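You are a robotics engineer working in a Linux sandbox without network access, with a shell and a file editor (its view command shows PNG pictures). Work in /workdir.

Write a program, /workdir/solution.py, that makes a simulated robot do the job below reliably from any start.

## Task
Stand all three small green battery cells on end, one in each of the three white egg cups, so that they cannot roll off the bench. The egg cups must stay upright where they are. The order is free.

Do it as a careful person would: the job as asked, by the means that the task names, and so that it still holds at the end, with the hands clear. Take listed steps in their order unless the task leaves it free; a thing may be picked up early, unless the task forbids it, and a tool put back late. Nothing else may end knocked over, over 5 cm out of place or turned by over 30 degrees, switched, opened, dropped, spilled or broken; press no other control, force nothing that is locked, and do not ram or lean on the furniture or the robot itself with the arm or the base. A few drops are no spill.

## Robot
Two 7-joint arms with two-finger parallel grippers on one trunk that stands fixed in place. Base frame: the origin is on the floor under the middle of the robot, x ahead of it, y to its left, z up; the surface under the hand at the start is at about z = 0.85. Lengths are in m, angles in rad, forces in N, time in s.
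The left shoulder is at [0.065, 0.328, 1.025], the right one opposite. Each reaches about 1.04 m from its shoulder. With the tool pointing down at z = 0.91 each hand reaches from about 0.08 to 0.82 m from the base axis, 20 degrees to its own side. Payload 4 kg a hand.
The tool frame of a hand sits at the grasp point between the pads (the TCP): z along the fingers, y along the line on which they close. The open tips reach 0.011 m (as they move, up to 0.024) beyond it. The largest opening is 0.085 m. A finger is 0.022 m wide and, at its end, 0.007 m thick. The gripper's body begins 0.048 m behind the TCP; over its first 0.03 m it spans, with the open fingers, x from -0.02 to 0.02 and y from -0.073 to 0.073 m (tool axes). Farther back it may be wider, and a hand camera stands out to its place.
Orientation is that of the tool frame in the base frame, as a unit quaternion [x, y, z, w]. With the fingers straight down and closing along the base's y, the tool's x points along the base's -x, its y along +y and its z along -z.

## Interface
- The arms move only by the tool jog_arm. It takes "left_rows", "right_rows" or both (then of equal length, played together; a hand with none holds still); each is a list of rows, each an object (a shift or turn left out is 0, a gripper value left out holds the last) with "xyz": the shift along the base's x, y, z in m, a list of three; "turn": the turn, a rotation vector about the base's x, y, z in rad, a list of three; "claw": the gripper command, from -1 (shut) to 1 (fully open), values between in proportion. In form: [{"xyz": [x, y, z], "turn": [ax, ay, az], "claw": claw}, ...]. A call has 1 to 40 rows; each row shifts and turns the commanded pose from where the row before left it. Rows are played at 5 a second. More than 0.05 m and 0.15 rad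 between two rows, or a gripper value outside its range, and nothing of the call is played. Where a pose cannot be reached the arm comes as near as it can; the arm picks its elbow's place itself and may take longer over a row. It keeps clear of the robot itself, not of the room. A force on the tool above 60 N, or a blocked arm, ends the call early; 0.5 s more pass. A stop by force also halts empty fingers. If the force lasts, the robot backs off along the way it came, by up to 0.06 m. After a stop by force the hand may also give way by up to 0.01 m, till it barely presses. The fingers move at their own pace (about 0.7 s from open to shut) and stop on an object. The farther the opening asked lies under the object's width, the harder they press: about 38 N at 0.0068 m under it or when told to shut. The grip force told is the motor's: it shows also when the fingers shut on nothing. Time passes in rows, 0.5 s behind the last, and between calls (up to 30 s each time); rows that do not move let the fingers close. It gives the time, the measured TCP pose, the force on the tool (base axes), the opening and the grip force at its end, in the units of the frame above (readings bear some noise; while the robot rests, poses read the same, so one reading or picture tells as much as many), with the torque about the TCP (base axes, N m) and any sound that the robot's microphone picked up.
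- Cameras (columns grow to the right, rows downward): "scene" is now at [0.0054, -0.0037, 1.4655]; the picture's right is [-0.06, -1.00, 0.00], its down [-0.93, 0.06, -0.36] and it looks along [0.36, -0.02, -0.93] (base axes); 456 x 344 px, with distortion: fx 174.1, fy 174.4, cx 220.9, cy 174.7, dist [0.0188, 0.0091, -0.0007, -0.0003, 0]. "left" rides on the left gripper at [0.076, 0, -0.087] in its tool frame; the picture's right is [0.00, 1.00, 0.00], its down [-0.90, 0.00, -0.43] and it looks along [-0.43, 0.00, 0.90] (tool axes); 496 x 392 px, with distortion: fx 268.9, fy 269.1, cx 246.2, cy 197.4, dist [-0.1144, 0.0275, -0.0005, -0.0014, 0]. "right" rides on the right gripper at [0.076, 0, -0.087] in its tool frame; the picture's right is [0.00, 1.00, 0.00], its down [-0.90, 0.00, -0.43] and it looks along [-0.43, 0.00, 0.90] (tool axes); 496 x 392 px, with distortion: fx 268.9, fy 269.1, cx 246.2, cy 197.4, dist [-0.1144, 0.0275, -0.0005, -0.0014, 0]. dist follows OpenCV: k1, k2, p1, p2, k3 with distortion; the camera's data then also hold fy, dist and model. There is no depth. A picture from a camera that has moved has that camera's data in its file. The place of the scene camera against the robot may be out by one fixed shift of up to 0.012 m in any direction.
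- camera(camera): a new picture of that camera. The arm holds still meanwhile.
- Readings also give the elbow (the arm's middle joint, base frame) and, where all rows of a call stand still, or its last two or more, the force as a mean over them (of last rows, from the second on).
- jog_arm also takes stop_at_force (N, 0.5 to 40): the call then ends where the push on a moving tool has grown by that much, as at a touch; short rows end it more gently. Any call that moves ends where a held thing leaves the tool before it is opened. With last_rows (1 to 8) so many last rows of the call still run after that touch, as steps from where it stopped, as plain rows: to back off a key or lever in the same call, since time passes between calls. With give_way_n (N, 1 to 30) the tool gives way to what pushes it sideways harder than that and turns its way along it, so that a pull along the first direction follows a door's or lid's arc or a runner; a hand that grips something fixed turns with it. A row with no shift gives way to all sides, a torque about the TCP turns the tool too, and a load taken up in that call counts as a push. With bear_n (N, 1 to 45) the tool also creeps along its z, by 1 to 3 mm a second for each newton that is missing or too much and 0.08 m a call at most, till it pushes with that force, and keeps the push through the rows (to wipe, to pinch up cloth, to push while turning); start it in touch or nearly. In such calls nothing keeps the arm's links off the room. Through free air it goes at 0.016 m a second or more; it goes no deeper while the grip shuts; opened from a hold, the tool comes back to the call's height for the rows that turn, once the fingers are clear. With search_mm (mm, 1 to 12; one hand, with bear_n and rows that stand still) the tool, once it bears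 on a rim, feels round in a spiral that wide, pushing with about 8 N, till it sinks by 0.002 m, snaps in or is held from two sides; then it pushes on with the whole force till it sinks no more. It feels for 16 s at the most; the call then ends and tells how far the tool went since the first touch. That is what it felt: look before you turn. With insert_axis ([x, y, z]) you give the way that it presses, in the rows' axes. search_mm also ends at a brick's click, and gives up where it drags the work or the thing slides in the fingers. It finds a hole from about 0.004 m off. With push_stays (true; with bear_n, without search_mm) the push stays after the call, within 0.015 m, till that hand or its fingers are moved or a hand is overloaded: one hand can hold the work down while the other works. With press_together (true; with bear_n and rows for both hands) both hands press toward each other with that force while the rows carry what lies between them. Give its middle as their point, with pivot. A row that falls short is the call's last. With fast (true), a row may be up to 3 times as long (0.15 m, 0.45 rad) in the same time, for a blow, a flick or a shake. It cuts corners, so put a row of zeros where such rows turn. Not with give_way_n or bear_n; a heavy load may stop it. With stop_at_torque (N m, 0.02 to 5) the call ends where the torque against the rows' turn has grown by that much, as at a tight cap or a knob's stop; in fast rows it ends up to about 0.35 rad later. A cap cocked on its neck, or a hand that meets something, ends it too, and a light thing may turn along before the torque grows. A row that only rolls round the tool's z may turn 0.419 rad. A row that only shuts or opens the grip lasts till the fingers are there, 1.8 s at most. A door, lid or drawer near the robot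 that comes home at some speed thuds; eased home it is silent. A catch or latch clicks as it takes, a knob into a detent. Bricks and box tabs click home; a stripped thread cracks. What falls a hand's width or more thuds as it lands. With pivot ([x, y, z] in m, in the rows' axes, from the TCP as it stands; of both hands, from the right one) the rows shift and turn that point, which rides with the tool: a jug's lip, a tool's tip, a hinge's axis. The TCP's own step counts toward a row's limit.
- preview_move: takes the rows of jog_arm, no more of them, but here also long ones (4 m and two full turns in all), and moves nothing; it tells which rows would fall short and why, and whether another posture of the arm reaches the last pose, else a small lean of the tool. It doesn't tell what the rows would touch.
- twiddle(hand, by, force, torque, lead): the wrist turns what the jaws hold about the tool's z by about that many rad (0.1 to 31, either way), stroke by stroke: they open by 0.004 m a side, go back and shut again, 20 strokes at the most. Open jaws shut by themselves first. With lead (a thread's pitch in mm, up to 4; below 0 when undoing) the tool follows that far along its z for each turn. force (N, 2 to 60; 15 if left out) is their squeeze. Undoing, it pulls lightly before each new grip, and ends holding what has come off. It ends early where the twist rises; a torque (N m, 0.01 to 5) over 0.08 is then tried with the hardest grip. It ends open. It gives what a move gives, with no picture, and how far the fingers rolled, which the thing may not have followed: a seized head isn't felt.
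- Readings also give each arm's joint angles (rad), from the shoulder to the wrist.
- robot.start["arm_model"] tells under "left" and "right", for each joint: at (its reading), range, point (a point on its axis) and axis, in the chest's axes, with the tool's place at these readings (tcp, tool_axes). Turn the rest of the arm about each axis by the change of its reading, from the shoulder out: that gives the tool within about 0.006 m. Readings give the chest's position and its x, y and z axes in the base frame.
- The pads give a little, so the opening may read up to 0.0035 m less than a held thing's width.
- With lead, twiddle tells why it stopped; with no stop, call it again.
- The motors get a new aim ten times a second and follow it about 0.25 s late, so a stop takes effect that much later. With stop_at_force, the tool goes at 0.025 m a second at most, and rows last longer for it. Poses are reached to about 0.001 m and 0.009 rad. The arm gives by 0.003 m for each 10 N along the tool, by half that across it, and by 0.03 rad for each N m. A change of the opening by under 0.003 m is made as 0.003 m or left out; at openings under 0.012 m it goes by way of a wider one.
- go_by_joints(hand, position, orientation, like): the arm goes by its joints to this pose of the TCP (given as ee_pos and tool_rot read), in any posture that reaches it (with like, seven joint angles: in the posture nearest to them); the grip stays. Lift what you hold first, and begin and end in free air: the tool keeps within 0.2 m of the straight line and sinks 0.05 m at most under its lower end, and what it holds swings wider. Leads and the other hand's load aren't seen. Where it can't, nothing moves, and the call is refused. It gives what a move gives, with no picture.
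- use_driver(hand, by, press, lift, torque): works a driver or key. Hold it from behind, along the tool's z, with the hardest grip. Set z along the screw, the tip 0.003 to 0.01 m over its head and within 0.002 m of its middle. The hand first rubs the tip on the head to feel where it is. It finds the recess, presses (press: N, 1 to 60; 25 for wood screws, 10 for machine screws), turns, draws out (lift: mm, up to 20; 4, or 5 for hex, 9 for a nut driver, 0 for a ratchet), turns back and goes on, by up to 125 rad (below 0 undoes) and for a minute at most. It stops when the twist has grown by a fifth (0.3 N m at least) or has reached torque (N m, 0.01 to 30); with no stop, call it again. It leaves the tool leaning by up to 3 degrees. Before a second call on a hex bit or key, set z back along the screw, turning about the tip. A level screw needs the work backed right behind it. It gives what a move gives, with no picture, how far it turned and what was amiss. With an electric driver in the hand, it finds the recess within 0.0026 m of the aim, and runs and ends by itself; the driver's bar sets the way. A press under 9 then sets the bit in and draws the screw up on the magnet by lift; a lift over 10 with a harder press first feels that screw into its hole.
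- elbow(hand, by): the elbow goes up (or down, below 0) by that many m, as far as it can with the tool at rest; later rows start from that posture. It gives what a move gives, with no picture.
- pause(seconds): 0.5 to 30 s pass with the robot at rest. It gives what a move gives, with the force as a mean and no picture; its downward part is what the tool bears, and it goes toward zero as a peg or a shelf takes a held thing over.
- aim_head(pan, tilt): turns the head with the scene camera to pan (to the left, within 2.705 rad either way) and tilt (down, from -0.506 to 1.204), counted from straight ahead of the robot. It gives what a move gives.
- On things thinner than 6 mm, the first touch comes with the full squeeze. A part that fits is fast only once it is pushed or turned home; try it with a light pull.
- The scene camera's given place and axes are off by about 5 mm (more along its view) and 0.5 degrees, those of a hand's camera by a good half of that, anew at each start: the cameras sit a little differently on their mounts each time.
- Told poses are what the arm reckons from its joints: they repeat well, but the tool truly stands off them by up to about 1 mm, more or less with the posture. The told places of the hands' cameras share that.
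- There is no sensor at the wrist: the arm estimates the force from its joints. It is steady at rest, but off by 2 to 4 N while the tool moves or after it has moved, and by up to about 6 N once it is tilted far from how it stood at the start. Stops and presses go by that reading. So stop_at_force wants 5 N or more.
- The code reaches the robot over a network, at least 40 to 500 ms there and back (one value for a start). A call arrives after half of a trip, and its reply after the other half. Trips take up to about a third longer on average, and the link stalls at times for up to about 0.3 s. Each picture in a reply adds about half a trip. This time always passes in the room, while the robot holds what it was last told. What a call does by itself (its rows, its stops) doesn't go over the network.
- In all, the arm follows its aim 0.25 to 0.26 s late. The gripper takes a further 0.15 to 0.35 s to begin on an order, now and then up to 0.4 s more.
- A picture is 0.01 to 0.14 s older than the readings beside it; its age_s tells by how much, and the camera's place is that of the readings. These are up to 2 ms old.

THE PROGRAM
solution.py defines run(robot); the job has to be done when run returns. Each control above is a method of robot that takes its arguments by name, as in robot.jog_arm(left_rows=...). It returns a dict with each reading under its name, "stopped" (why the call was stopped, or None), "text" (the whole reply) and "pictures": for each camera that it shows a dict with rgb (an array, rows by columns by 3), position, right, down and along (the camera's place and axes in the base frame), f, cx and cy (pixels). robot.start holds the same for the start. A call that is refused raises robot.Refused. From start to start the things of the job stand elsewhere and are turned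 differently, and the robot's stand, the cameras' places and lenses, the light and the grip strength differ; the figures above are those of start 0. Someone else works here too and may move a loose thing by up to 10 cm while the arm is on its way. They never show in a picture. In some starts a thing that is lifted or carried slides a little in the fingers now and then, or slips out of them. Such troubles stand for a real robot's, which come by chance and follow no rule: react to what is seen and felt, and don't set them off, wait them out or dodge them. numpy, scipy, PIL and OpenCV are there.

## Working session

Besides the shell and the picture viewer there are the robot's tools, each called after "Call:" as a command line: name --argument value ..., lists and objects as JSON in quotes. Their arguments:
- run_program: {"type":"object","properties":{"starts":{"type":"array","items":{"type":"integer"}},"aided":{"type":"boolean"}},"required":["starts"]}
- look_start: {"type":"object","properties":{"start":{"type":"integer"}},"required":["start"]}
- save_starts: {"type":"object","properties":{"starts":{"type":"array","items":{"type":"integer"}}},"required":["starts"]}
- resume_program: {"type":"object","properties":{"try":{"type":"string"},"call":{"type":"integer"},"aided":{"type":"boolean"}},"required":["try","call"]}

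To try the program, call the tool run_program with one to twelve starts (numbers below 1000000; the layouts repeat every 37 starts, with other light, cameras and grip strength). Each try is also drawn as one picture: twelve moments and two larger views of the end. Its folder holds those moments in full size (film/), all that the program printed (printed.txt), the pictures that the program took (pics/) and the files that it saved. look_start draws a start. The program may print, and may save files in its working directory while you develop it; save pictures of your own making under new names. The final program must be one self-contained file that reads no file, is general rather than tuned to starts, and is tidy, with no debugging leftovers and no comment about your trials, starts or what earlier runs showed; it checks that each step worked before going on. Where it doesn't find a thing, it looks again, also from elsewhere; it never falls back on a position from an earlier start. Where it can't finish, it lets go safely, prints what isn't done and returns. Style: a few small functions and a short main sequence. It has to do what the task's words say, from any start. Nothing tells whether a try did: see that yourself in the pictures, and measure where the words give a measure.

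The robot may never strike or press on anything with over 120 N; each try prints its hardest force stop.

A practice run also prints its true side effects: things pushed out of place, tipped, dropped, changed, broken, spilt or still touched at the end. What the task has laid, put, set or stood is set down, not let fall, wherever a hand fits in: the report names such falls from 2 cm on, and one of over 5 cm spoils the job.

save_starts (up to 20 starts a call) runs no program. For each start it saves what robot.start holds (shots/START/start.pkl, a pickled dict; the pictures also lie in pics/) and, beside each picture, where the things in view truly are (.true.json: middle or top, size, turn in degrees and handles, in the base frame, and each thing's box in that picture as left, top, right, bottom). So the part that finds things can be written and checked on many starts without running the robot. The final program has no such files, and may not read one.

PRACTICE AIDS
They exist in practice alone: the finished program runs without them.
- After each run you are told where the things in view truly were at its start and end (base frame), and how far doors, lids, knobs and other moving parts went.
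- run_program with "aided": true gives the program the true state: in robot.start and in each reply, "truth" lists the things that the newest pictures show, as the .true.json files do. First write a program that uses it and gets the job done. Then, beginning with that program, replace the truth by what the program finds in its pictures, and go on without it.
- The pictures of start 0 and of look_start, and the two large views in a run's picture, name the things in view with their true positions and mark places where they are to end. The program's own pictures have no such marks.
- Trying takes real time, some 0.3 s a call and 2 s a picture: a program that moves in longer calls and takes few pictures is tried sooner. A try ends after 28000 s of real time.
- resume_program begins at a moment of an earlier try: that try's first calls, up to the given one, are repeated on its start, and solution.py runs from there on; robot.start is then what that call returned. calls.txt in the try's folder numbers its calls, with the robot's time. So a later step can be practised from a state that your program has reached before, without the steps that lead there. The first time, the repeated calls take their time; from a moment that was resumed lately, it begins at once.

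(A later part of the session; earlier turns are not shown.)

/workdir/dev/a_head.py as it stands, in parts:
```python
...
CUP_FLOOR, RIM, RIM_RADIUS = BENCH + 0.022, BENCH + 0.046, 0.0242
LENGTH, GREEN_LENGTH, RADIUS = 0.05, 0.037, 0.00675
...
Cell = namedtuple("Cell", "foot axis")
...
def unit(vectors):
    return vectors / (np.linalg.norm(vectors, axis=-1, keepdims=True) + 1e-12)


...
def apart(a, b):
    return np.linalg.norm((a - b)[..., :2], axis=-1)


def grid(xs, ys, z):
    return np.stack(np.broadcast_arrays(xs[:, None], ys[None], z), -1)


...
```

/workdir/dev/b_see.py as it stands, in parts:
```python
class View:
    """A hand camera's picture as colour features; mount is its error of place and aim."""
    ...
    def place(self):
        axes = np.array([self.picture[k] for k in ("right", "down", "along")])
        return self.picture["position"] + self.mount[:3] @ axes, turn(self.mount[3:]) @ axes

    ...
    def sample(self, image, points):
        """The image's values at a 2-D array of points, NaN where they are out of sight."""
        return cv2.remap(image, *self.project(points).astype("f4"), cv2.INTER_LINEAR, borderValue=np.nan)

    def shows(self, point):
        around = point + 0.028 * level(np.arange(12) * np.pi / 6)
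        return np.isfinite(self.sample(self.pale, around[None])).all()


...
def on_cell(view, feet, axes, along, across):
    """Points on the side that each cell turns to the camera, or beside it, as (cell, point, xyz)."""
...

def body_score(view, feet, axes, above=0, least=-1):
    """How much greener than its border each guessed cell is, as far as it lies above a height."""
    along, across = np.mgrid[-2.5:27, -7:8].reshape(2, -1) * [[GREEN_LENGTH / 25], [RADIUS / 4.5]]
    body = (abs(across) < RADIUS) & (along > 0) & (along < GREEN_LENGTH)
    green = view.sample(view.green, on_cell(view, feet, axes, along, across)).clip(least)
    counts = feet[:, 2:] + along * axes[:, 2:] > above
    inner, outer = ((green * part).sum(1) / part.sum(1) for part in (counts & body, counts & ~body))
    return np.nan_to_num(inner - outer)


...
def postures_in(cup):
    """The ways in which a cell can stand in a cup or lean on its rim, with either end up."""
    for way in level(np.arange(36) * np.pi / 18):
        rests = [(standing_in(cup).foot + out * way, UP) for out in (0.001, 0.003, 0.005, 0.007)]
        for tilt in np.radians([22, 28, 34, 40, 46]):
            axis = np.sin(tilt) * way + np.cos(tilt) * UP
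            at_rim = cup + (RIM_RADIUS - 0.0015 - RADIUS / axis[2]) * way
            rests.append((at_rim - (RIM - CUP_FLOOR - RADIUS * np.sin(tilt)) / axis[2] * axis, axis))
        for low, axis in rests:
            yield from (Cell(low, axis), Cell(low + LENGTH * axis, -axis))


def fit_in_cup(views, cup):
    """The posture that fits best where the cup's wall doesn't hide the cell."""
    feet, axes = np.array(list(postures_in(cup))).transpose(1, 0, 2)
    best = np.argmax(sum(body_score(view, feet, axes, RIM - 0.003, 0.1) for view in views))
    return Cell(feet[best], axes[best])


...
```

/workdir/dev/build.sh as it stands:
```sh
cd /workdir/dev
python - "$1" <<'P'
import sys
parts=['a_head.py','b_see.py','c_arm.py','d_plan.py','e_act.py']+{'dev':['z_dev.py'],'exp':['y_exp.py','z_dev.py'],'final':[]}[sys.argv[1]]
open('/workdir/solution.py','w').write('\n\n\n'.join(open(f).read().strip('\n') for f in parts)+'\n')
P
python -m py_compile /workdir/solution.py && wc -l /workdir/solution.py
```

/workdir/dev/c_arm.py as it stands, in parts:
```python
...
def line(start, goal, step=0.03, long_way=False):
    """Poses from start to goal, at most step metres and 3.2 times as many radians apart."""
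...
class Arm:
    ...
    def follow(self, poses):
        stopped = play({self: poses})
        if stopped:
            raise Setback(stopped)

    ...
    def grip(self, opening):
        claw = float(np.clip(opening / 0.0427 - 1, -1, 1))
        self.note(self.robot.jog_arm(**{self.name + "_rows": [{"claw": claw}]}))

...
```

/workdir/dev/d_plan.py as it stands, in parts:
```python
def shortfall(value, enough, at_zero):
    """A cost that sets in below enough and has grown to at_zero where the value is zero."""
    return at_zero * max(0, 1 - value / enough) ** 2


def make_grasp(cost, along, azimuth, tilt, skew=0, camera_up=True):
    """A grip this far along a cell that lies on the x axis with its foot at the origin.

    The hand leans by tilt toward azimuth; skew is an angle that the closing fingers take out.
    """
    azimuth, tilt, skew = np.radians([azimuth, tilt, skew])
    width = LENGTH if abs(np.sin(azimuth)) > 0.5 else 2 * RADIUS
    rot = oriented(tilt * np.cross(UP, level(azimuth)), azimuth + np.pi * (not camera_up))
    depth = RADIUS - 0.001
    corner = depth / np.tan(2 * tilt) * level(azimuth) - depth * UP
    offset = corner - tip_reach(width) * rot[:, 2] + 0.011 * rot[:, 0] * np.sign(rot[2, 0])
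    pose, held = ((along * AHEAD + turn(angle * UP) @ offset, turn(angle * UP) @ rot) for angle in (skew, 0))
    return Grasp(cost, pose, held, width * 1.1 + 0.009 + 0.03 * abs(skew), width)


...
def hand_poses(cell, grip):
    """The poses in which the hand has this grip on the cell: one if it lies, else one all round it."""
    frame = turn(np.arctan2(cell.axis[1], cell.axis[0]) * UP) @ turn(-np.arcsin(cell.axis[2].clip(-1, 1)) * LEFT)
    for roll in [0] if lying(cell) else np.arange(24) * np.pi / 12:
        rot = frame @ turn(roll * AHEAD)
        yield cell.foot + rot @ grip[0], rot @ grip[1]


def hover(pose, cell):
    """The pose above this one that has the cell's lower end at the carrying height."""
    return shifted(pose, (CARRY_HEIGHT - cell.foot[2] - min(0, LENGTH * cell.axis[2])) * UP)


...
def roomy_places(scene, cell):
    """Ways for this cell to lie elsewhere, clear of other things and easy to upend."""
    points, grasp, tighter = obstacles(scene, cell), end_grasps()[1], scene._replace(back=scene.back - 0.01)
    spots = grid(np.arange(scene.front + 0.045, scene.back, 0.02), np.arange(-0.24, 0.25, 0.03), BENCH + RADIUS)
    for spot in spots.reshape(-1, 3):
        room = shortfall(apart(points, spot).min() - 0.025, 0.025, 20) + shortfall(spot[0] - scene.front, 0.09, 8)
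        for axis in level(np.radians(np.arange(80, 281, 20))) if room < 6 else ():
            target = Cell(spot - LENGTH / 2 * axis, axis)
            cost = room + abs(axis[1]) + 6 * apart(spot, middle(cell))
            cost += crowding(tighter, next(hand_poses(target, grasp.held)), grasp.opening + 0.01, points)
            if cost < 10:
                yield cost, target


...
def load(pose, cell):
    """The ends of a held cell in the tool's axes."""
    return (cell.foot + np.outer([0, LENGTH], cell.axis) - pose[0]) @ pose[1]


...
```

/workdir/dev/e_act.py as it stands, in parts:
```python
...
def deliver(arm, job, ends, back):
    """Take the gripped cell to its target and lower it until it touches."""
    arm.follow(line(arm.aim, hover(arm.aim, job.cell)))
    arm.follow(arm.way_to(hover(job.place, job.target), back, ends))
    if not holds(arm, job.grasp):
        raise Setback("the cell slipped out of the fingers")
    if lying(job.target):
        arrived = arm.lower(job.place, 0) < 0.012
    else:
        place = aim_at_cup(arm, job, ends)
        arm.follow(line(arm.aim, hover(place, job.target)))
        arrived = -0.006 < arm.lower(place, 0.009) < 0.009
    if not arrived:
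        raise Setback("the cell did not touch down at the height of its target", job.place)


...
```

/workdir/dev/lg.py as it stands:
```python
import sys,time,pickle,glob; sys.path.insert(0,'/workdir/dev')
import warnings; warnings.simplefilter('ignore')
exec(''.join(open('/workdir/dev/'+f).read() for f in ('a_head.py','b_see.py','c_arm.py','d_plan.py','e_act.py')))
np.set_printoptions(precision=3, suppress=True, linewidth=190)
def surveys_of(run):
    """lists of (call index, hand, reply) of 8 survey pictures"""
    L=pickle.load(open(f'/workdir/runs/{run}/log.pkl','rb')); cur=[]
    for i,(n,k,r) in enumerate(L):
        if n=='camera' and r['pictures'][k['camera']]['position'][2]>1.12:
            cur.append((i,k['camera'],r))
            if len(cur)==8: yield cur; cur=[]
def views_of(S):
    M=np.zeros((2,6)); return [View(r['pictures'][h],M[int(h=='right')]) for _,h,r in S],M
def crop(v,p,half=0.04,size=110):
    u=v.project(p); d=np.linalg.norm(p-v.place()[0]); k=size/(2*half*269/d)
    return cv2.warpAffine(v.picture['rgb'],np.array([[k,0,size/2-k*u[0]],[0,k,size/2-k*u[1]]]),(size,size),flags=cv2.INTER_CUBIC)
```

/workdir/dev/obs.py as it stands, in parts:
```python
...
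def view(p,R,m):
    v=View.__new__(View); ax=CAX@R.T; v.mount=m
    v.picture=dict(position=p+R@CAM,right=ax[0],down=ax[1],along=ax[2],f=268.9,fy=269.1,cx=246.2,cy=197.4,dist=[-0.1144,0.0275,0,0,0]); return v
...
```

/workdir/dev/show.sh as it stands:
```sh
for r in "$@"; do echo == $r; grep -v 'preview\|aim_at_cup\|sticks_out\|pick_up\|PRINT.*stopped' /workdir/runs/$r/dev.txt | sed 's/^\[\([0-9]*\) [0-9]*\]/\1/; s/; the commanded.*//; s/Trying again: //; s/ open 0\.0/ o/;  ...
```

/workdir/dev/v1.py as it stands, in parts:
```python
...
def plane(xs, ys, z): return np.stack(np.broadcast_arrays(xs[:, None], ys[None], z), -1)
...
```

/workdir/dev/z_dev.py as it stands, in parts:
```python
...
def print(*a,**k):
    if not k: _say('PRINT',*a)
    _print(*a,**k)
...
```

View /workdir/dev/m.png

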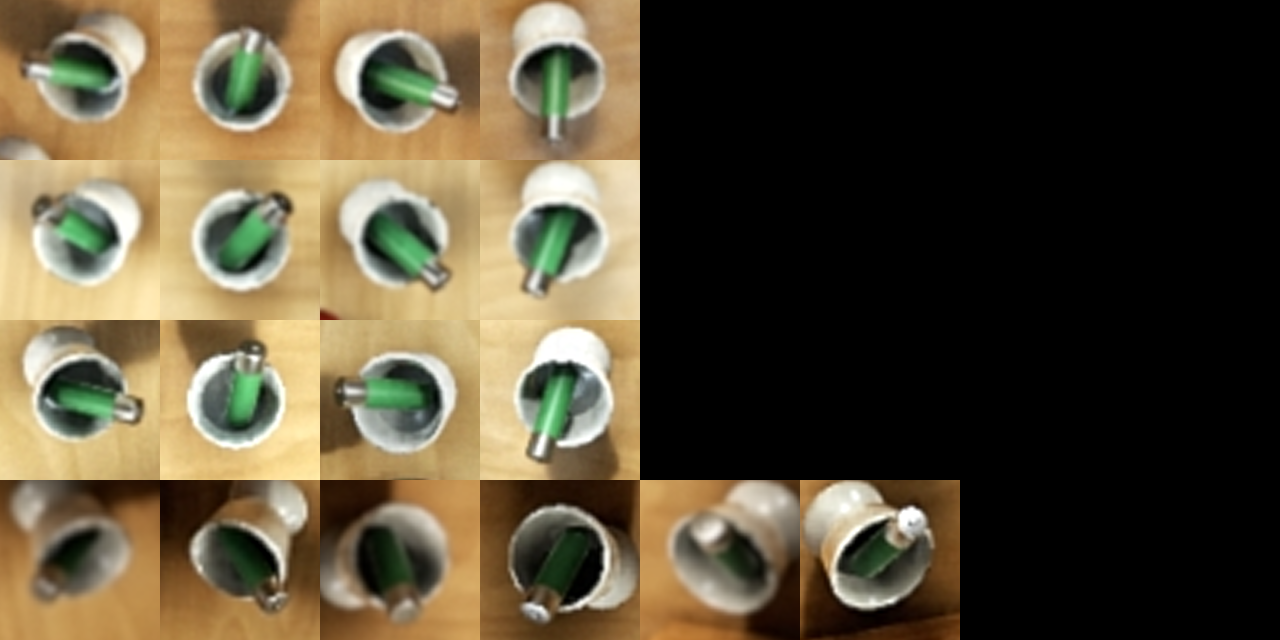

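```bash
cd /workdir/dev; export OMP_NUM_THREADS=1; python - <<'E'
import re
def sub(f,a,b):
    s=open(f).read(); assert s.count(a)==1,(f,a,s.count(a)); open(f,'w').write(s.replace(a,b))
def fn(f,name,new):
    s=open(f).read(); m=re.search(r'^def %s\(.*?(?=^def |^class |\Z)'%name,s,re.S|re.M); assert m,name
    open(f,'w').write(s[:m.start()]+(new.strip('\n')+'\n\n\n' if new else '')+s[m.end():])
fn('b_see.py','body_score','''
def body_score(view, feet, axes):
    """How much greener than its border each guessed cell is."""
    along, across = np.mgrid[-2.5:27, -7:8].reshape(2, -1) * [[GREEN_LENGTH / 25], [RADIUS / 4.5]]
    body = (abs(across) < RADIUS) & (along > 0) & (along < GREEN_LENGTH)
    green = view.sample(view.green, on_cell(view, feet, axes, along, across))
    return np.nan_to_num(green[:, body].mean(1) - green[:, ~body].mean(1))
''')
sub('b_see.py','RIM_RADIUS - 0.0015 - RADIUS','RIM_RADIUS - 0.004 - RADIUS')
sub('b_see.py','(0.001, 0.003, 0.005, 0.007)','(0.001, 0.0035, 0.006)')
sub('b_see.py','[22, 28, 34, 40, 46]','[28, 37, 46]')
fn('b_see.py','fit_in_cup','''
def posture_scores(view, cup, feet, axes):
    """How much of the green at a cup each guessed cell explains, by tracing rays through the rim's plane."""
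    offsets = np.arange(-0.039, 0.04, 0.002)
    points = grid(cup[0] + offsets, cup[1] + offsets, RIM)
    green = np.nan_to_num(view.sample(view.green, points) - 0.08).clip(0).ravel()
    points = points.reshape(-1, 3)
    rays = unit(points - view.place()[0])
    slope, along = axes @ rays.T, axes @ points.T - (feet * axes).sum(1, keepdims=True)
    a, b = 1.000001 - slope ** 2, (points * rays).sum(1) - feet @ rays.T - slope * along
    c = ((points - feet[:, None]) ** 2).sum(2) - along ** 2 - RADIUS ** 2
    half_chord = np.sqrt(np.maximum(b * b - a * c, 0)) / a
    near, far = -b / a - half_chord, -b / a + half_chord
    hits = (along + slope * near < GREEN_LENGTH) & (np.maximum(slope * near, slope * far) > -along) & (near < far)
    shown = hits & ((near < 0) | (apart(points, cup) < RIM_RADIUS - 0.002))
    expected = shown * np.clip(1 + SHADE * near * rays[:, 2], 0.3, 1)
    return (expected @ green) ** 2 / ((expected ** 2).sum(1) + 1)


def fit_in_cup(views, cup):
    feet, axes = np.array(list(postures_in(cup))).transpose(1, 0, 2)
    best = np.argmax(sum(posture_scores(view, cup, feet, axes) for view in views))
    return Cell(feet[best], axes[best])
''')
E
cat > t_cupfit.py <<'E'
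from acc import *
np.set_printoptions(precision=2)
VAR=[0,20,40]
R=[];T=[];N=[];ER=[]
for f in sorted(glob.glob('cache/*.pkl')):
    S,H=pickle.load(open(f,'rb'))
    for s in S[::1 if '008' in f else 2]:
        V=[View(p,s['M'][int(h=='right')]) for h,p in s['pics']]
        for cup in s['cups']:
            t=[t for t in s['tcells'] if apart(np.array(t['centre']),cup)<0.024 and t['centre'][2]>CUP_FLOOR]
            if not t: continue
            seen=[v for v in V if v.shows(cup)]
            feet,axes=np.array(list(postures_in(cup))).transpose(1,0,2); up=abs(axes[:,2])>.99; r=[]; er=[]
            for var in VAR:
                lg=sys.modules['lg']; lg.SHADE=var
                sc=np.sum([posture_scores(v,cup,feet,axes) for v in seen],0); r.append((sc[up].max()-sc[~up].max())/sc.max())
                b=sc.argmax(); er.append(1000*np.linalg.norm(feet[b]+axes[b]*.025-t[0]['centre'])+100*(axes[b,2]<0))
            R.append(r); ER.append(er); T.append(t[0]['foot_top_z'][1]>0.9205); N.append((f[6:-4],s['i']))
R=np.array(R);T=np.array(T);ER=np.array(ER)
for k,var in enumerate(VAR): print(var,'upright',np.percentile(R[T,k],[0,5,50]),N[np.where(T,R[:,k],9).argmin()],'leaning',np.percentile(R[~T,k],[50,90,100]),N[np.where(~T,R[:,k],-9).argmax()],T.sum(),(~T).sum(),'err',np.percentile(ER[T,k],[50,95,100]),np.percentile(ER[~T,k],[50,90,100]))
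E
time python t_cupfit.py
```

```text
0 upright [0.02 0.07 0.29] ('008_start13', 380) leaning [-0.29 -0.21 -0.17] ('008_start14', 69) 156 33 err [1.71 3.83 4.46] [2.02 3.68 3.76]
20 upright [0.   0.06 0.31] ('008_start13', 319) leaning [-0.3  -0.21 -0.2 ] ('008_start14', 131) 156 33 err [1.71 3.81 5.05] [2.02 3.68 3.76]
40 upright [-0.03  0.02  0.3 ] ('008_start13', 380) leaning [-0.3  -0.21 -0.19] ('008_start8', 158) 156 33 err [ 1.8   4.28 12.14] [0.97 2.86 3.05]
real	1m25.481s
user	1m16.291s
sys	0m9.121s
```

```bash
cd /workdir/dev; python - <<'E'
import re
def sub(f,a,b):
    s=open(f).read(); assert s.count(a)==1,(f,a,s.count(a)); open(f,'w').write(s.replace(a,b))
sub('b_see.py','''    expected = shown * np.clip(1 + SHADE * near * rays[:, 2], 0.3, 1)
    return (expected @ green) ** 2 / ((expected ** 2).sum(1) + 1)''','''    return (shown @ green) ** 2 / (shown.sum(1) + 1)''')
sub('b_see.py','''def fit_in_cup(views, cup):
''','''def fit_in_cup(views, cup):
    """The posture that fits best; a standing cell shows little of its green, so it gets a head start."""
''')
sub('b_see.py','best = np.argmax(sum(posture_scores(view, cup, feet, axes) for view in views))','best = np.argmax(sum(posture_scores(view, cup, feet, axes) for view in views) * (1 + 0.08 * (axes[:, 2] == 1)))')
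sub('d_plan.py','depth = RADIUS - 0.001','depth = RADIUS - 0.0002')
sub('d_plan.py','''    """The poses in which the hand has this grip on the cell: one if it lies, else one all round it."""''','''    """The poses in which the hand has this grip on the cell, with its fingers side by side."""''')
sub('d_plan.py','''        yield cell.foot + rot @ grip[0], rot @ grip[1]''','''        if abs(rot[2] @ grip[1][:, 1]) < 0.2:
            yield cell.foot + rot @ grip[0], rot @ grip[1]''')
sub('d_plan.py','shortfall(spot[0] - scene.front, 0.09, 8)','shortfall(spot[0] - scene.front, 0.13, 12)')
sub('e_act.py','arm.follow(line(arm.aim, hover(arm.aim, job.cell)))','arm.follow(line(arm.aim, hover(arm.aim, job.cell), 0.006))')
E
cd ..; bash dev/build.sh dev; bash dev/show.sh 008_start4 | sed -n '/met something/,+0p;/plan/p' | tail -9;  bash dev/show.sh 008_start11 | tail -32 | head -24
```

```text
927 /workdir/solution.py
139 plan left 9.6 move o64 327,-12,857@68/0 tilt 30 az 158 -> 317,-30,857@160/0 az 250 [-0.1] [2.5]
168 plan right 0.5 UP o24 316,-29,857@159/0 tilt 35 az 159 -> 259,-136,897@0/90 az 120 [-0.3]
195 plan right 0.5 UP o24 264,2,857@149/0 tilt 35 az 149 -> 258,-136,897@0/90 az 89 [0.7]
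235 plan right 8.3 move o24 250,-72,857@105/0 tilt 30 az 105 -> 375,-60,857@180/0 az 180 [0.3] [3.5]
262 plan left 0.0 UP o24 376,-59,857@179/0 tilt 45 az 179 -> 258,-135,897@0/90 az 75 [-0.1] [2.3]
293 plan right 9.9 move o64 316,238,857@286/0 tilt 30 az 196 -> 315,240,857@240/0 az 149 [-0.5] [-0.0]
320 plan left 2.1 UP o24 317,237,857@239/0 tilt 55 az 239 -> 382,212,897@0/90 az 210 [20.7]
331 PRINT the hand met something on its way down
345 plan left 0.6 UP o24 317,237,857@239/0 tilt 35 az 239 -> 383,212,897@0/90 az 210 [-0.3] [2.0]
62 EXPERIMENT tilt
64 stopped stopped in row 13 (left hand): the held thing left the tool
83 survey 317,8,857@25/0(e2 t135) 341,-93,857@209/0(e1 t0) 346,39,857@289/0(e2 t0)
96 plan right 10.7 move o64 346,39,857@289/0 tilt 30 az 199 -> 335,180,857@240/0 az 149 [-0.5] [-0.3]
124 survey 332,-66,857@30/0(e3 t135) 341,-92,857@209/0(e0 t0) 337,178,857@239/0(e1 t0)
125 plan left 2.5 UP o24 337,178,857@239/0 tilt 55 az 239 -> 272,-59,897@0/90 az 104 [3.5]
136 PRINT the hand met something on its way down
149 survey 331,-66,857@30/0(e3 t135) 341,-92,857@209/0(e1 t0) 337,178,857@240/0(e1 t0)
150 plan left 1.5 UP o24 337,178,857@240/0 tilt 35 az 240 -> 402,-14,897@0/90 az 164 [-0.2]
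156 EXPERIMENT drop
178 survey 399,-12,897@0/90(e6 t135) 340,-92,857@209/0(e1 t0) 331,-66,857@31/0(e2 t135)
180 plan right 27.2 move o64 340,-92,857@209/0 tilt 30 az 119 -> 355,-120,857@220/0 az 130 [-0.2] [2.4]
206 survey 399,-12,897@0/90(e7 t135) 355,-122,857@219/0(e1 t0) 331,-66,857@31/0(e3 t135)
207 plan left 0.0 UP o24 355,-122,857@219/0 tilt 45 az 219 -> 272,-58,897@0/90 az 75 [-0.1]
213 EXPERIMENT carry
214 stopped stopped in row 3 (left hand): the held thing left the tool
233 survey 398,-10,897@0/90(e6 t135) 305,-159,857@215/0(e1 t45) 331,-66,857@31/0(e3 t135)
258 plan right 11.1 move o64 305,-159,857@215/0 tilt 30 az 125 -> 333,90,857@220/0 az 130 [0.3]
267 stopped stopped in row 16 (right hand): the held thing left the tool [11.8]
284 survey 397,-11,897@0/90(e5 t135) 325,66,857@240/0(e0 t45) 331,-66,857@31/0(e3 t135)
292 plan left 7.1 move o24 325,66,857@240/0 tilt 30 az 240 -> 335,60,857@180/0 az 180 [-0.2]
299 stopped stopped in row 3 (left hand): the held thing left the tool
316 survey 399,-12,897@0/90(e6 t135) 331,-66,857@31/0(e3 t135) 312,64,857@220/0(e1 t90)
318 plan right 0.5 UP o24 312,64,857@220/0 tilt 35 az 220 -> 406,250,897@0/90 az 180 [-0.5] [0.8]
```

Call:
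run_program --starts '[13,11,8,17,2,23]' --aided true

```text
start 13: the program ran to its end; ended at 315 s after 163 calls; force stops 0; side effects: none; picture: runs/009_start13/film.png
truly, at the start (base frame, m): rechargeable cell middle [0.45, 0.258, 0.857], turned -28.0 degrees; egg cup top [0.306, 0.167, 0.872], turned 156.0 degrees; rechargeable cell middle [0.395, -0.035, 0.857], turned -89.0 degrees; egg cup top [0.469, 0.014, 0.872], turned -166.0 degrees; rechargeable cell middle [0.359, -0.07, 0.857], turned -77.0 degrees; egg cup top [0.419, -0.182, 0.872], turned 159.0 degrees; fruit dryer door middle [0.533, 0.347, 0.985], turned to 0.0 degrees (shut 0.0, open 120.0); churn lid middle [0.597, -0.04, 1.006], turned to -0.0 degrees (shut 0.0, open 100.0); egg cup middle [0.306, 0.167, 0.873], turned 156.0 degrees; churn beater middle [0.6, -0.054, 0.95], turned to -0.0 degrees (shut 0.0, open 360.0); egg cup middle [0.419, -0.182, 0.873], turned 159.0 degrees; apple ring middle [0.36, 0.306, 0.854], turned -90.0 degrees; churn crank middle [0.6, -0.141, 0.914], turned to -0.0 degrees (shut 0.0, open 360.0); egg cup middle [0.469, 0.014, 0.873], turned -166.0 degrees; rubber bung middle [0.35, -0.26, 0.865], turned -90.0 degrees; fruit dryer upper tray middle [0.685, 0.35, 1.044], slid to 0.0 (shut 0.0, open 0.2)
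truly, at the end (base frame, m): rechargeable cell middle [0.305, 0.168, 0.897], turned 75.0 degrees; egg cup top [0.306, 0.167, 0.872], turned 156.0 degrees; rechargeable cell middle [0.47, 0.013, 0.897], turned 75.0 degrees; egg cup top [0.469, 0.014, 0.872], turned -166.0 degrees; rechargeable cell middle [0.424, -0.183, 0.897], turned 76.0 degrees; egg cup top [0.419, -0.182, 0.872], turned 159.0 degrees; apple ring middle [0.36, 0.54, 0.854], turned -90.0 degrees; new-laid egg middle [0.413, -0.642, 0.891], turned -90.0 degrees; apple ring middle [0.36, 0.462, 0.854], turned -90.0 degrees; freshly filled cherry jar middle [0.35, 0.75, 0.907], turned -90.0 degrees; apple ring middle [0.36, 0.384, 0.854], turned -90.0 degrees; fruit dryer door middle [0.533, 0.347, 0.985], turned to 0.0 degrees (shut 0.0, open 120.0); nest egg tray middle [0.44, -0.72, 0.86], turned -90.0 degrees; stand mixer beater middle [0.59, -0.42, 0.981], turned to 0.0 degrees (shut 0.0, open 180.0); mixer bowl middle [0.59, -0.438, 0.966], turned -90.0 degrees; apple ring middle [0.36, 0.306, 0.854], turned -90.0 degrees
truly, parts that move: fruit dryer door turns from 0 (shut) to 120 (open) degrees: 0 at the start, 0 to 0 on the way, 0 at the end; churn lid turns from 0 (shut) to 100 (open) degrees: -0 at the start, -0 to -0 on the way, -0 at the end; churn beater turns from 0 (shut) to 360 (open) degrees: -0 at the start, -0 to -0 on the way, -0 at the end; churn crank turns from 0 (shut) to 360 (open) degrees: -0 at the start, -0 to -0 on the way, -0 at the end; fruit dryer upper tray slides from 0 (shut) to 200 (open) mm: 0 at the start, 0 to 0 on the way, 0 at the end; stand mixer beater turns from 0 (shut) to 180 (open) degrees: 0 at the start, 0 to 0 on the way, 0 at the end; stand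 mixer head turns from 0 (shut) to 50 (open) degrees: 0 at the start, 0 to 0 on the way, 0 at the end; fruit dryer switch turns from 0 (shut) to 36 (open) degrees: -0 at the start, -0 to -0 on the way, -0 at the end
Trying again: stopped in row 7 (right hand): the held thing left the tool; the commanded pose is now the measured one
All cells stand in their cups.

start 11: the program ran to its end; ended at 415 s after 215 calls; force stops 0; side effects: none; picture: runs/009_start11/film.png
truly, at the start (base frame, m): rechargeable cell middle [0.366, 0.18, 0.857], turned 23.0 degrees; egg cup top [0.406, 0.249, 0.872], turned -158.0 degrees; rechargeable cell middle [0.345, 0.04, 0.857], turned 19.0 degrees; egg cup top [0.402, -0.014, 0.872], turned -12.0 degrees; rechargeable cell middle [0.341, -0.092, 0.857], turned -60.0 degrees; egg cup top [0.272, -0.059, 0.872], turned -176.0 degrees; fruit dryer door middle [0.483, 0.397, 0.985], turned to 0.0 degrees (shut 0.0, open 120.0); egg cup middle [0.406, 0.249, 0.873], turned -158.0 degrees; churn lid middle [0.547, 0.01, 1.006], turned to -0.0 degrees (shut 0.0, open 100.0); churn beater middle [0.55, -0.004, 0.95], turned to -0.0 degrees (shut 0.0, open 360.0); egg cup middle [0.402, -0.014, 0.873], turned -12.0 degrees; churn crank middle [0.55, -0.091, 0.914], turned to -0.0 degrees (shut 0.0, open 360.0); egg cup middle [0.272, -0.059, 0.873], turned -176.0 degrees; fruit dryer upper tray middle [0.635, 0.4, 1.044], slid to 0.0 (shut 0.0, open 0.2); fruit dryer middle [0.64, 0.4, 1.005], turned -90.0 degrees; apple ring middle [0.31, 0.356, 0.854], turned -90.0 degrees
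truly, at the end (base frame, m): rechargeable cell middle [0.408, 0.251, 0.897], turned 105.0 degrees; egg cup top [0.406, 0.249, 0.872], turned -158.0 degrees; rechargeable cell middle [0.403, -0.014, 0.897], turned 75.0 degrees; egg cup top [0.402, -0.014, 0.872], turned -12.0 degrees; rechargeable cell middle [0.271, -0.058, 0.897], turned -164.0 degrees; egg cup top [0.272, -0.059, 0.872], turned -176.0 degrees; new-laid egg middle [0.363, -0.592, 0.891], turned -90.0 degrees; new-laid egg middle [0.363, -0.644, 0.891], turned -90.0 degrees; new-laid egg middle [0.417, -0.592, 0.891], turned -90.0 degrees; apple ring middle [0.31, 0.512, 0.854], turned -90.0 degrees; apple ring middle [0.31, 0.59, 0.854], turned -90.0 degrees; new-laid egg middle [0.417, -0.644, 0.891], turned -90.0 degrees; fruit dryer door middle [0.483, 0.397, 0.985], turned to 0.0 degrees (shut 0.0, open 120.0); new-laid egg middle [0.363, -0.696, 0.891], turned -90.0 degrees; apple ring middle [0.31, 0.434, 0.854], turned -90.0 degrees; new-laid egg middle [0.417, -0.696, 0.891], turned -90.0 degrees
truly, parts that move: fruit dryer door turns from 0 (shut) to 120 (open) degrees: 0 at the start, 0 to 0 on the way, 0 at the end; churn lid turns from 0 (shut) to 100 (open) degrees: -0 at the start, -0 to -0 on the way, -0 at the end; churn beater turns from 0 (shut) to 360 (open) degrees: -0 at the start, -0 to -0 on the way, -0 at the end; churn crank turns from 0 (shut) to 360 (open) degrees: -0 at the start, -0 to -0 on the way, -0 at the end; fruit dryer upper tray slides from 0 (shut) to 200 (open) mm: 0 at the start, 0 to 0 on the way, 0 at the end; stand mixer beater turns from 0 (shut) to 180 (open) degrees: 0 at the start, 0 to 0 on the way, 0 at the end; stand mixer head turns from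 0 (shut) to 50 (open) degrees: 0 at the start, 0 to 0 on the way, 0 at the end; fruit dryer switch turns from 0 (shut) to 36 (open) degrees: -0 at the start, -0 to -0 on the way, -0 at the end
All cells stand in their cups.

start 8: the program ran to its end; ended at 700 s after 371 calls; force stops 0; side effects: none; picture: runs/009_start8/film.png
truly, at the start (base frame, m): rechargeable cell middle [0.47, 0.333, 0.857], turned 156.0 degrees; egg cup top [0.5, 0.236, 0.872], turned 152.0 degrees; rechargeable cell middle [0.401, -0.069, 0.857], turned 73.0 degrees; egg cup top [0.514, -0.018, 0.872], turned -28.0 degrees; rechargeable cell middle [0.383, -0.123, 0.857], turned -165.0 degrees; egg cup top [0.468, -0.362, 0.872], turned -36.0 degrees; churn lid middle [0.647, -0.04, 1.006], turned to -0.0 degrees (shut 0.0, open 100.0); rubber bung middle [0.4, -0.26, 0.865], turned -90.0 degrees; fruit dryer door middle [0.583, 0.347, 0.985], turned to 0.0 degrees (shut 0.0, open 120.0); egg cup middle [0.5, 0.236, 0.873], turned 152.0 degrees; churn beater middle [0.65, -0.054, 0.95], turned to -0.0 degrees (shut 0.0, open 360.0); churn crank middle [0.65, -0.141, 0.914], turned to -0.0 degrees (shut 0.0, open 360.0); egg cup middle [0.514, -0.018, 0.873], turned -28.0 degrees; apple ring middle [0.41, 0.306, 0.854], turned -90.0 degrees; egg cup middle [0.468, -0.362, 0.873], turned -36.0 degrees; butter churn middle [0.65, -0.04, 0.925], turned -90.0 degrees
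truly, at the end (base frame, m): rechargeable cell middle [0.502, 0.236, 0.897], turned 121.0 degrees; egg cup top [0.5, 0.236, 0.872], turned 152.0 degrees; rechargeable cell middle [0.515, -0.02, 0.897], turned 90.0 degrees; egg cup top [0.514, -0.018, 0.872], turned -28.0 degrees; rechargeable cell middle [0.467, -0.361, 0.897], turned 45.0 degrees; egg cup top [0.468, -0.362, 0.872], turned -36.0 degrees; apple ring middle [0.41, 0.54, 0.854], turned -90.0 degrees; new-laid egg middle [0.463, -0.642, 0.891], turned -90.0 degrees; apple ring middle [0.41, 0.462, 0.854], turned -90.0 degrees; freshly filled cherry jar middle [0.4, 0.75, 0.907], turned -90.0 degrees; new-laid egg middle [0.463, -0.694, 0.891], turned -90.0 degrees; apple ring middle [0.41, 0.384, 0.854], turned -90.0 degrees; new-laid egg middle [0.517, -0.642, 0.891], turned -90.0 degrees; new-laid egg middle [0.463, -0.746, 0.891], turned -90.0 degrees; new-laid egg middle [0.517, -0.694, 0.891], turned -90.0 degrees; egg cup middle [0.468, -0.362, 0.873], turned -36.0 degrees
truly, parts that move: churn lid turns from 0 (shut) to 100 (open) degrees: -0 at the start, -0 to -0 on the way, -0 at the end; fruit dryer door turns from 0 (shut) to 120 (open) degrees: 0 at the start, 0 to 0 on the way, 0 at the end; churn beater turns from 0 (shut) to 360 (open) degrees: -0 at the start, -0 to -0 on the way, -0 at the end; churn crank turns from 0 (shut) to 360 (open) degrees: -0 at the start, -0 to -0 on the way, -0 at the end; stand mixer beater turns from 0 (shut) to 180 (open) degrees: 0 at the start, 0 to 0 on the way, 0 at the end; stand mixer head turns from 0 (shut) to 50 (open) degrees: 0 at the start, 0 to 0 on the way, 0 at the end; fruit dryer middle tray slides from 0 (shut) to 200 (open) mm: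 0 at the start, 0 to 0 on the way, 0 at the end; fruit dryer lower tray slides from 0 (shut) to 200 (open) mm: 0 at the start, 0 to 0 on the way, 0 at the end
Trying again: stopped in row 8 (left hand): the held thing left the tool; the commanded pose is now the measured one
Trying again: the fingers did not close on the cell
Trying again: stopped in row 12 (right hand): the held thing left the tool; the commanded pose is now the measured one
Trying again: no free way to a cell and a cup was found
Trying again: no free way to a cell and a cup was found
Trying again: stopped in row 8 (left hand): the held thing left the tool; the commanded pose is now the measured one
All cells stand in their cups.

start 17: the program ran to its end; ended at 519 s after 257 calls; force stops 0; side effects: none; picture: runs/009_start17/film.png
truly, at the start (base frame, m): rechargeable cell middle [0.426, 0.186, 0.857], turned 13.0 degrees; egg cup top [0.407, 0.111, 0.872], turned -128.0 degrees; rechargeable cell middle [0.422, -0.041, 0.857], turned 117.0 degrees; egg cup top [0.358, 0.029, 0.872], turned 40.0 degrees; rechargeable cell middle [0.414, -0.092, 0.857], turned 127.0 degrees; egg cup top [0.47, -0.379, 0.872], turned 127.0 degrees; rubber bung middle [0.4, -0.26, 0.865], turned -90.0 degrees; egg cup middle [0.47, -0.379, 0.873], turned 127.0 degrees; churn lid middle [0.647, -0.04, 1.006], turned to -0.0 degrees (shut 0.0, open 100.0); egg cup middle [0.407, 0.111, 0.873], turned -128.0 degrees; churn crank middle [0.65, -0.141, 0.914], turned to -0.0 degrees (shut 0.0, open 360.0); egg cup middle [0.358, 0.029, 0.873], turned 40.0 degrees; churn beater middle [0.65, -0.054, 0.95], turned to -0.0 degrees (shut 0.0, open 360.0); stand mixer beater middle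 [0.64, -0.42, 0.981], turned to 0.0 degrees (shut 0.0, open 180.0); mixer bowl middle [0.64, -0.438, 0.966], turned -90.0 degrees; stand mixer head middle [0.721, -0.42, 1.136], turned to 0.0 degrees (shut 0.0, open 50.0)
truly, at the end (base frame, m): rechargeable cell middle [0.405, 0.113, 0.897], turned 150.0 degrees; egg cup top [0.407, 0.111, 0.872], turned -128.0 degrees; rechargeable cell middle [0.358, 0.031, 0.897], turned -179.0 degrees; egg cup top [0.358, 0.029, 0.872], turned 40.0 degrees; rechargeable cell middle [0.472, -0.38, 0.897], turned 165.0 degrees; egg cup top [0.47, -0.379, 0.872], turned 127.0 degrees; apple ring middle [0.41, 0.54, 0.854], turned -90.0 degrees; new-laid egg middle [0.463, -0.642, 0.891], turned -90.0 degrees; apple ring middle [0.41, 0.462, 0.854], turned -90.0 degrees; freshly filled cherry jar middle [0.4, 0.75, 0.907], turned -90.0 degrees; new-laid egg middle [0.463, -0.694, 0.891], turned -90.0 degrees; apple ring middle [0.41, 0.384, 0.854], turned -90.0 degrees; new-laid egg middle [0.517, -0.642, 0.891], turned -90.0 degrees; new-laid egg middle [0.463, -0.746, 0.891], turned -90.0 degrees; new-laid egg middle [0.517, -0.694, 0.891], turned -90.0 degrees; egg cup middle [0.47, -0.379, 0.873], turned 127.0 degrees
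truly, parts that move: churn lid turns from 0 (shut) to 100 (open) degrees: -0 at the start, -0 to -0 on the way, -0 at the end; churn crank turns from 0 (shut) to 360 (open) degrees: -0 at the start, -0 to -0 on the way, -0 at the end; churn beater turns from 0 (shut) to 360 (open) degrees: -0 at the start, -0 to -0 on the way, -0 at the end; stand mixer beater turns from 0 (shut) to 180 (open) degrees: 0 at the start, 0 to 0 on the way, 0 at the end; stand mixer head turns from 0 (shut) to 50 (open) degrees: 0 at the start, 0 to 0 on the way, 0 at the end; fruit dryer door turns from 0 (shut) to 120 (open) degrees: 0 at the start, 0 to 0 on the way, 0 at the end; fruit dryer switch turns from 0 (shut) to 36 (open) degrees: -0 at the start, -0 to -0 on the way, -0 at the end
Trying again: the fingers did not close on the cell
Trying again: stopped in row 14 (right hand): the held thing left the tool; the commanded pose is now the measured one
All cells stand in their cups.

start 2: the program ran to its end; ended at 376 s after 179 calls; force stops 0; side effects: none; picture: runs/009_start2/film.png
truly, at the start (base frame, m): rechargeable cell middle [0.403, 0.256, 0.857], turned 145.0 degrees; egg cup top [0.287, 0.16, 0.872], turned -68.0 degrees; rechargeable cell middle [0.302, -0.016, 0.857], turned 14.0 degrees; egg cup top [0.391, -0.057, 0.872], turned -104.0 degrees; rechargeable cell middle [0.283, -0.138, 0.857], turned -76.0 degrees; egg cup top [0.328, -0.325, 0.872], turned -70.0 degrees; fruit dryer switch middle [0.481, 0.25, 1.132], turned to -0.0 degrees (shut 0.0, open 36.0); churn lid middle [0.547, -0.04, 1.006], turned to -0.0 degrees (shut 0.0, open 100.0); stand mixer head middle [0.621, -0.42, 1.136], turned to 0.0 degrees (shut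 0.0, open 50.0); churn crank middle [0.55, -0.141, 0.914], turned to -0.0 degrees (shut 0.0, open 360.0); stand mixer beater middle [0.54, -0.42, 0.981], turned to 0.0 degrees (shut 0.0, open 180.0); churn beater middle [0.55, -0.054, 0.95], turned to -0.0 degrees (shut 0.0, open 360.0); mixer bowl middle [0.54, -0.438, 0.966], turned -90.0 degrees; rubber bung middle [0.3, -0.26, 0.865], turned -90.0 degrees; egg cup middle [0.287, 0.16, 0.873], turned -68.0 degrees; egg cup middle [0.328, -0.325, 0.873], turned -70.0 degrees
truly, at the end (base frame, m): rechargeable cell middle [0.286, 0.159, 0.897], turned 75.0 degrees; egg cup top [0.287, 0.16, 0.872], turned -68.0 degrees; rechargeable cell middle [0.389, -0.058, 0.897], turned 121.0 degrees; egg cup top [0.391, -0.057, 0.872], turned -104.0 degrees; rechargeable cell middle [0.326, -0.324, 0.897], turned 15.0 degrees; egg cup top [0.328, -0.325, 0.872], turned -70.0 degrees; new-laid egg middle [0.363, -0.642, 0.891], turned -90.0 degrees; apple ring middle [0.31, 0.54, 0.854], turned -90.0 degrees; apple ring middle [0.31, 0.462, 0.854], turned -90.0 degrees; new-laid egg middle [0.417, -0.642, 0.891], turned -90.0 degrees; new-laid egg middle [0.363, -0.694, 0.891], turned -90.0 degrees; freshly filled cherry jar middle [0.3, 0.75, 0.907], turned -90.0 degrees; new-laid egg middle [0.417, -0.694, 0.891], turned -90.0 degrees; new-laid egg middle [0.363, -0.746, 0.891], turned -90.0 degrees; fruit dryer door middle [0.483, 0.347, 0.985], turned to 0.0 degrees (shut 0.0, open 120.0); apple ring middle [0.31, 0.384, 0.854], turned -90.0 degrees
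truly, parts that move: fruit dryer switch turns from 0 (shut) to 36 (open) degrees: -0 at the start, -0 to -0 on the way, -0 at the end; churn lid turns from 0 (shut) to 100 (open) degrees: -0 at the start, -0 to -0 on the way, -0 at the end; stand mixer head turns from 0 (shut) to 50 (open) degrees: 0 at the start, 0 to 0 on the way, 0 at the end; churn crank turns from 0 (shut) to 360 (open) degrees: -0 at the start, -0 to -0 on the way, -0 at the end; stand mixer beater turns from 0 (shut) to 180 (open) degrees: 0 at the start, 0 to 0 on the way, 0 at the end; churn beater turns from 0 (shut) to 360 (open) degrees: -0 at the start, -0 to -0 on the way, -0 at the end; fruit dryer door turns from 0 (shut) to 120 (open) degrees: 0 at the start, 0 to 0 on the way, 0 at the end; fruit dryer middle tray slides from 0 (shut) to 200 (open) mm: 0 at the start, 0 to 0 on the way, 0 at the end
All cells stand in their cups.

start 23: the program ran to its end; ended at 453 s after 220 calls; force stops 0; side effects: none; picture: runs/009_start23/film.png
truly, at the start (base frame, m): rechargeable cell middle [0.47, 0.256, 0.857], turned -27.0 degrees; egg cup top [0.395, 0.16, 0.872], turned -144.0 degrees; rechargeable cell middle [0.339, 0.035, 0.857], turned 1.0 degrees; egg cup top [0.45, -0.02, 0.872], turned -90.0 degrees; rechargeable cell middle [0.348, -0.14, 0.857], turned -59.0 degrees; egg cup top [0.344, -0.067, 0.872], turned 53.0 degrees; fruit dryer switch middle [0.531, 0.25, 1.132], turned to -0.0 degrees (shut 0.0, open 36.0); churn lid middle [0.597, -0.04, 1.006], turned to -0.0 degrees (shut 0.0, open 100.0); egg cup middle [0.344, -0.067, 0.873], turned 53.0 degrees; egg cup middle [0.395, 0.16, 0.873], turned -144.0 degrees; churn beater middle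 [0.6, -0.054, 0.95], turned to -0.0 degrees (shut 0.0, open 360.0); egg cup middle [0.45, -0.02, 0.873], turned -90.0 degrees; fruit dryer door middle [0.533, 0.347, 0.985], turned to 0.0 degrees (shut 0.0, open 120.0); rubber bung middle [0.35, -0.26, 0.865], turned -90.0 degrees; churn crank middle [0.6, -0.141, 0.914], turned to -0.0 degrees (shut 0.0, open 360.0); apple ring middle [0.36, 0.306, 0.854], turned -90.0 degrees
truly, at the end (base frame, m): rechargeable cell middle [0.393, 0.16, 0.897], turned 74.0 degrees; egg cup top [0.395, 0.16, 0.872], turned -144.0 degrees; rechargeable cell middle [0.45, -0.02, 0.897], turned 30.0 degrees; egg cup top [0.45, -0.02, 0.872], turned -90.0 degrees; rechargeable cell middle [0.343, -0.073, 0.897], turned -14.0 degrees; egg cup top [0.345, -0.072, 0.872], turned 53.0 degrees; apple ring middle [0.36, 0.54, 0.854], turned -90.0 degrees; new-laid egg middle [0.413, -0.642, 0.891], turned -90.0 degrees; apple ring middle [0.36, 0.462, 0.854], turned -90.0 degrees; freshly filled cherry jar middle [0.35, 0.75, 0.907], turned -90.0 degrees; new-laid egg middle [0.413, -0.694, 0.891], turned -90.0 degrees; new-laid egg middle [0.467, -0.642, 0.891], turned -90.0 degrees; apple ring middle [0.36, 0.384, 0.854], turned -90.0 degrees; new-laid egg middle [0.467, -0.694, 0.891], turned -90.0 degrees; new-laid egg middle [0.413, -0.746, 0.891], turned -90.0 degrees; fruit dryer door middle [0.533, 0.347, 0.985], turned to 0.0 degrees (shut 0.0, open 120.0)
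truly, parts that move: fruit dryer switch turns from 0 (shut) to 36 (open) degrees: -0 at the start, -0 to -0 on the way, -0 at the end; churn lid turns from 0 (shut) to 100 (open) degrees: -0 at the start, -0 to -0 on the way, -0 at the end; churn beater turns from 0 (shut) to 360 (open) degrees: -0 at the start, -0 to -0 on the way, -0 at the end; fruit dryer door turns from 0 (shut) to 120 (open) degrees: 0 at the start, 0 to 0 on the way, 0 at the end; churn crank turns from 0 (shut) to 360 (open) degrees: -0 at the start, -0 to -0 on the way, -0 at the end; stand mixer beater turns from 0 (shut) to 180 (open) degrees: 0 at the start, 0 to 0 on the way, 0 at the end; stand mixer head turns from 0 (shut) to 50 (open) degrees: 0 at the start, 0 to 0 on the way, 0 at the end; fruit dryer middle tray slides from 0 (shut) to 200 (open) mm: 0 at the start, 0 to 0 on the way, 0 at the end
Trying again: stopped in row 12 (right hand): the held thing left the tool; the commanded pose is now the measured one
Trying again: stopped in row 12 (right hand): the held thing left the tool; the commanded pose is now the measured one
All cells stand in their cups.
```

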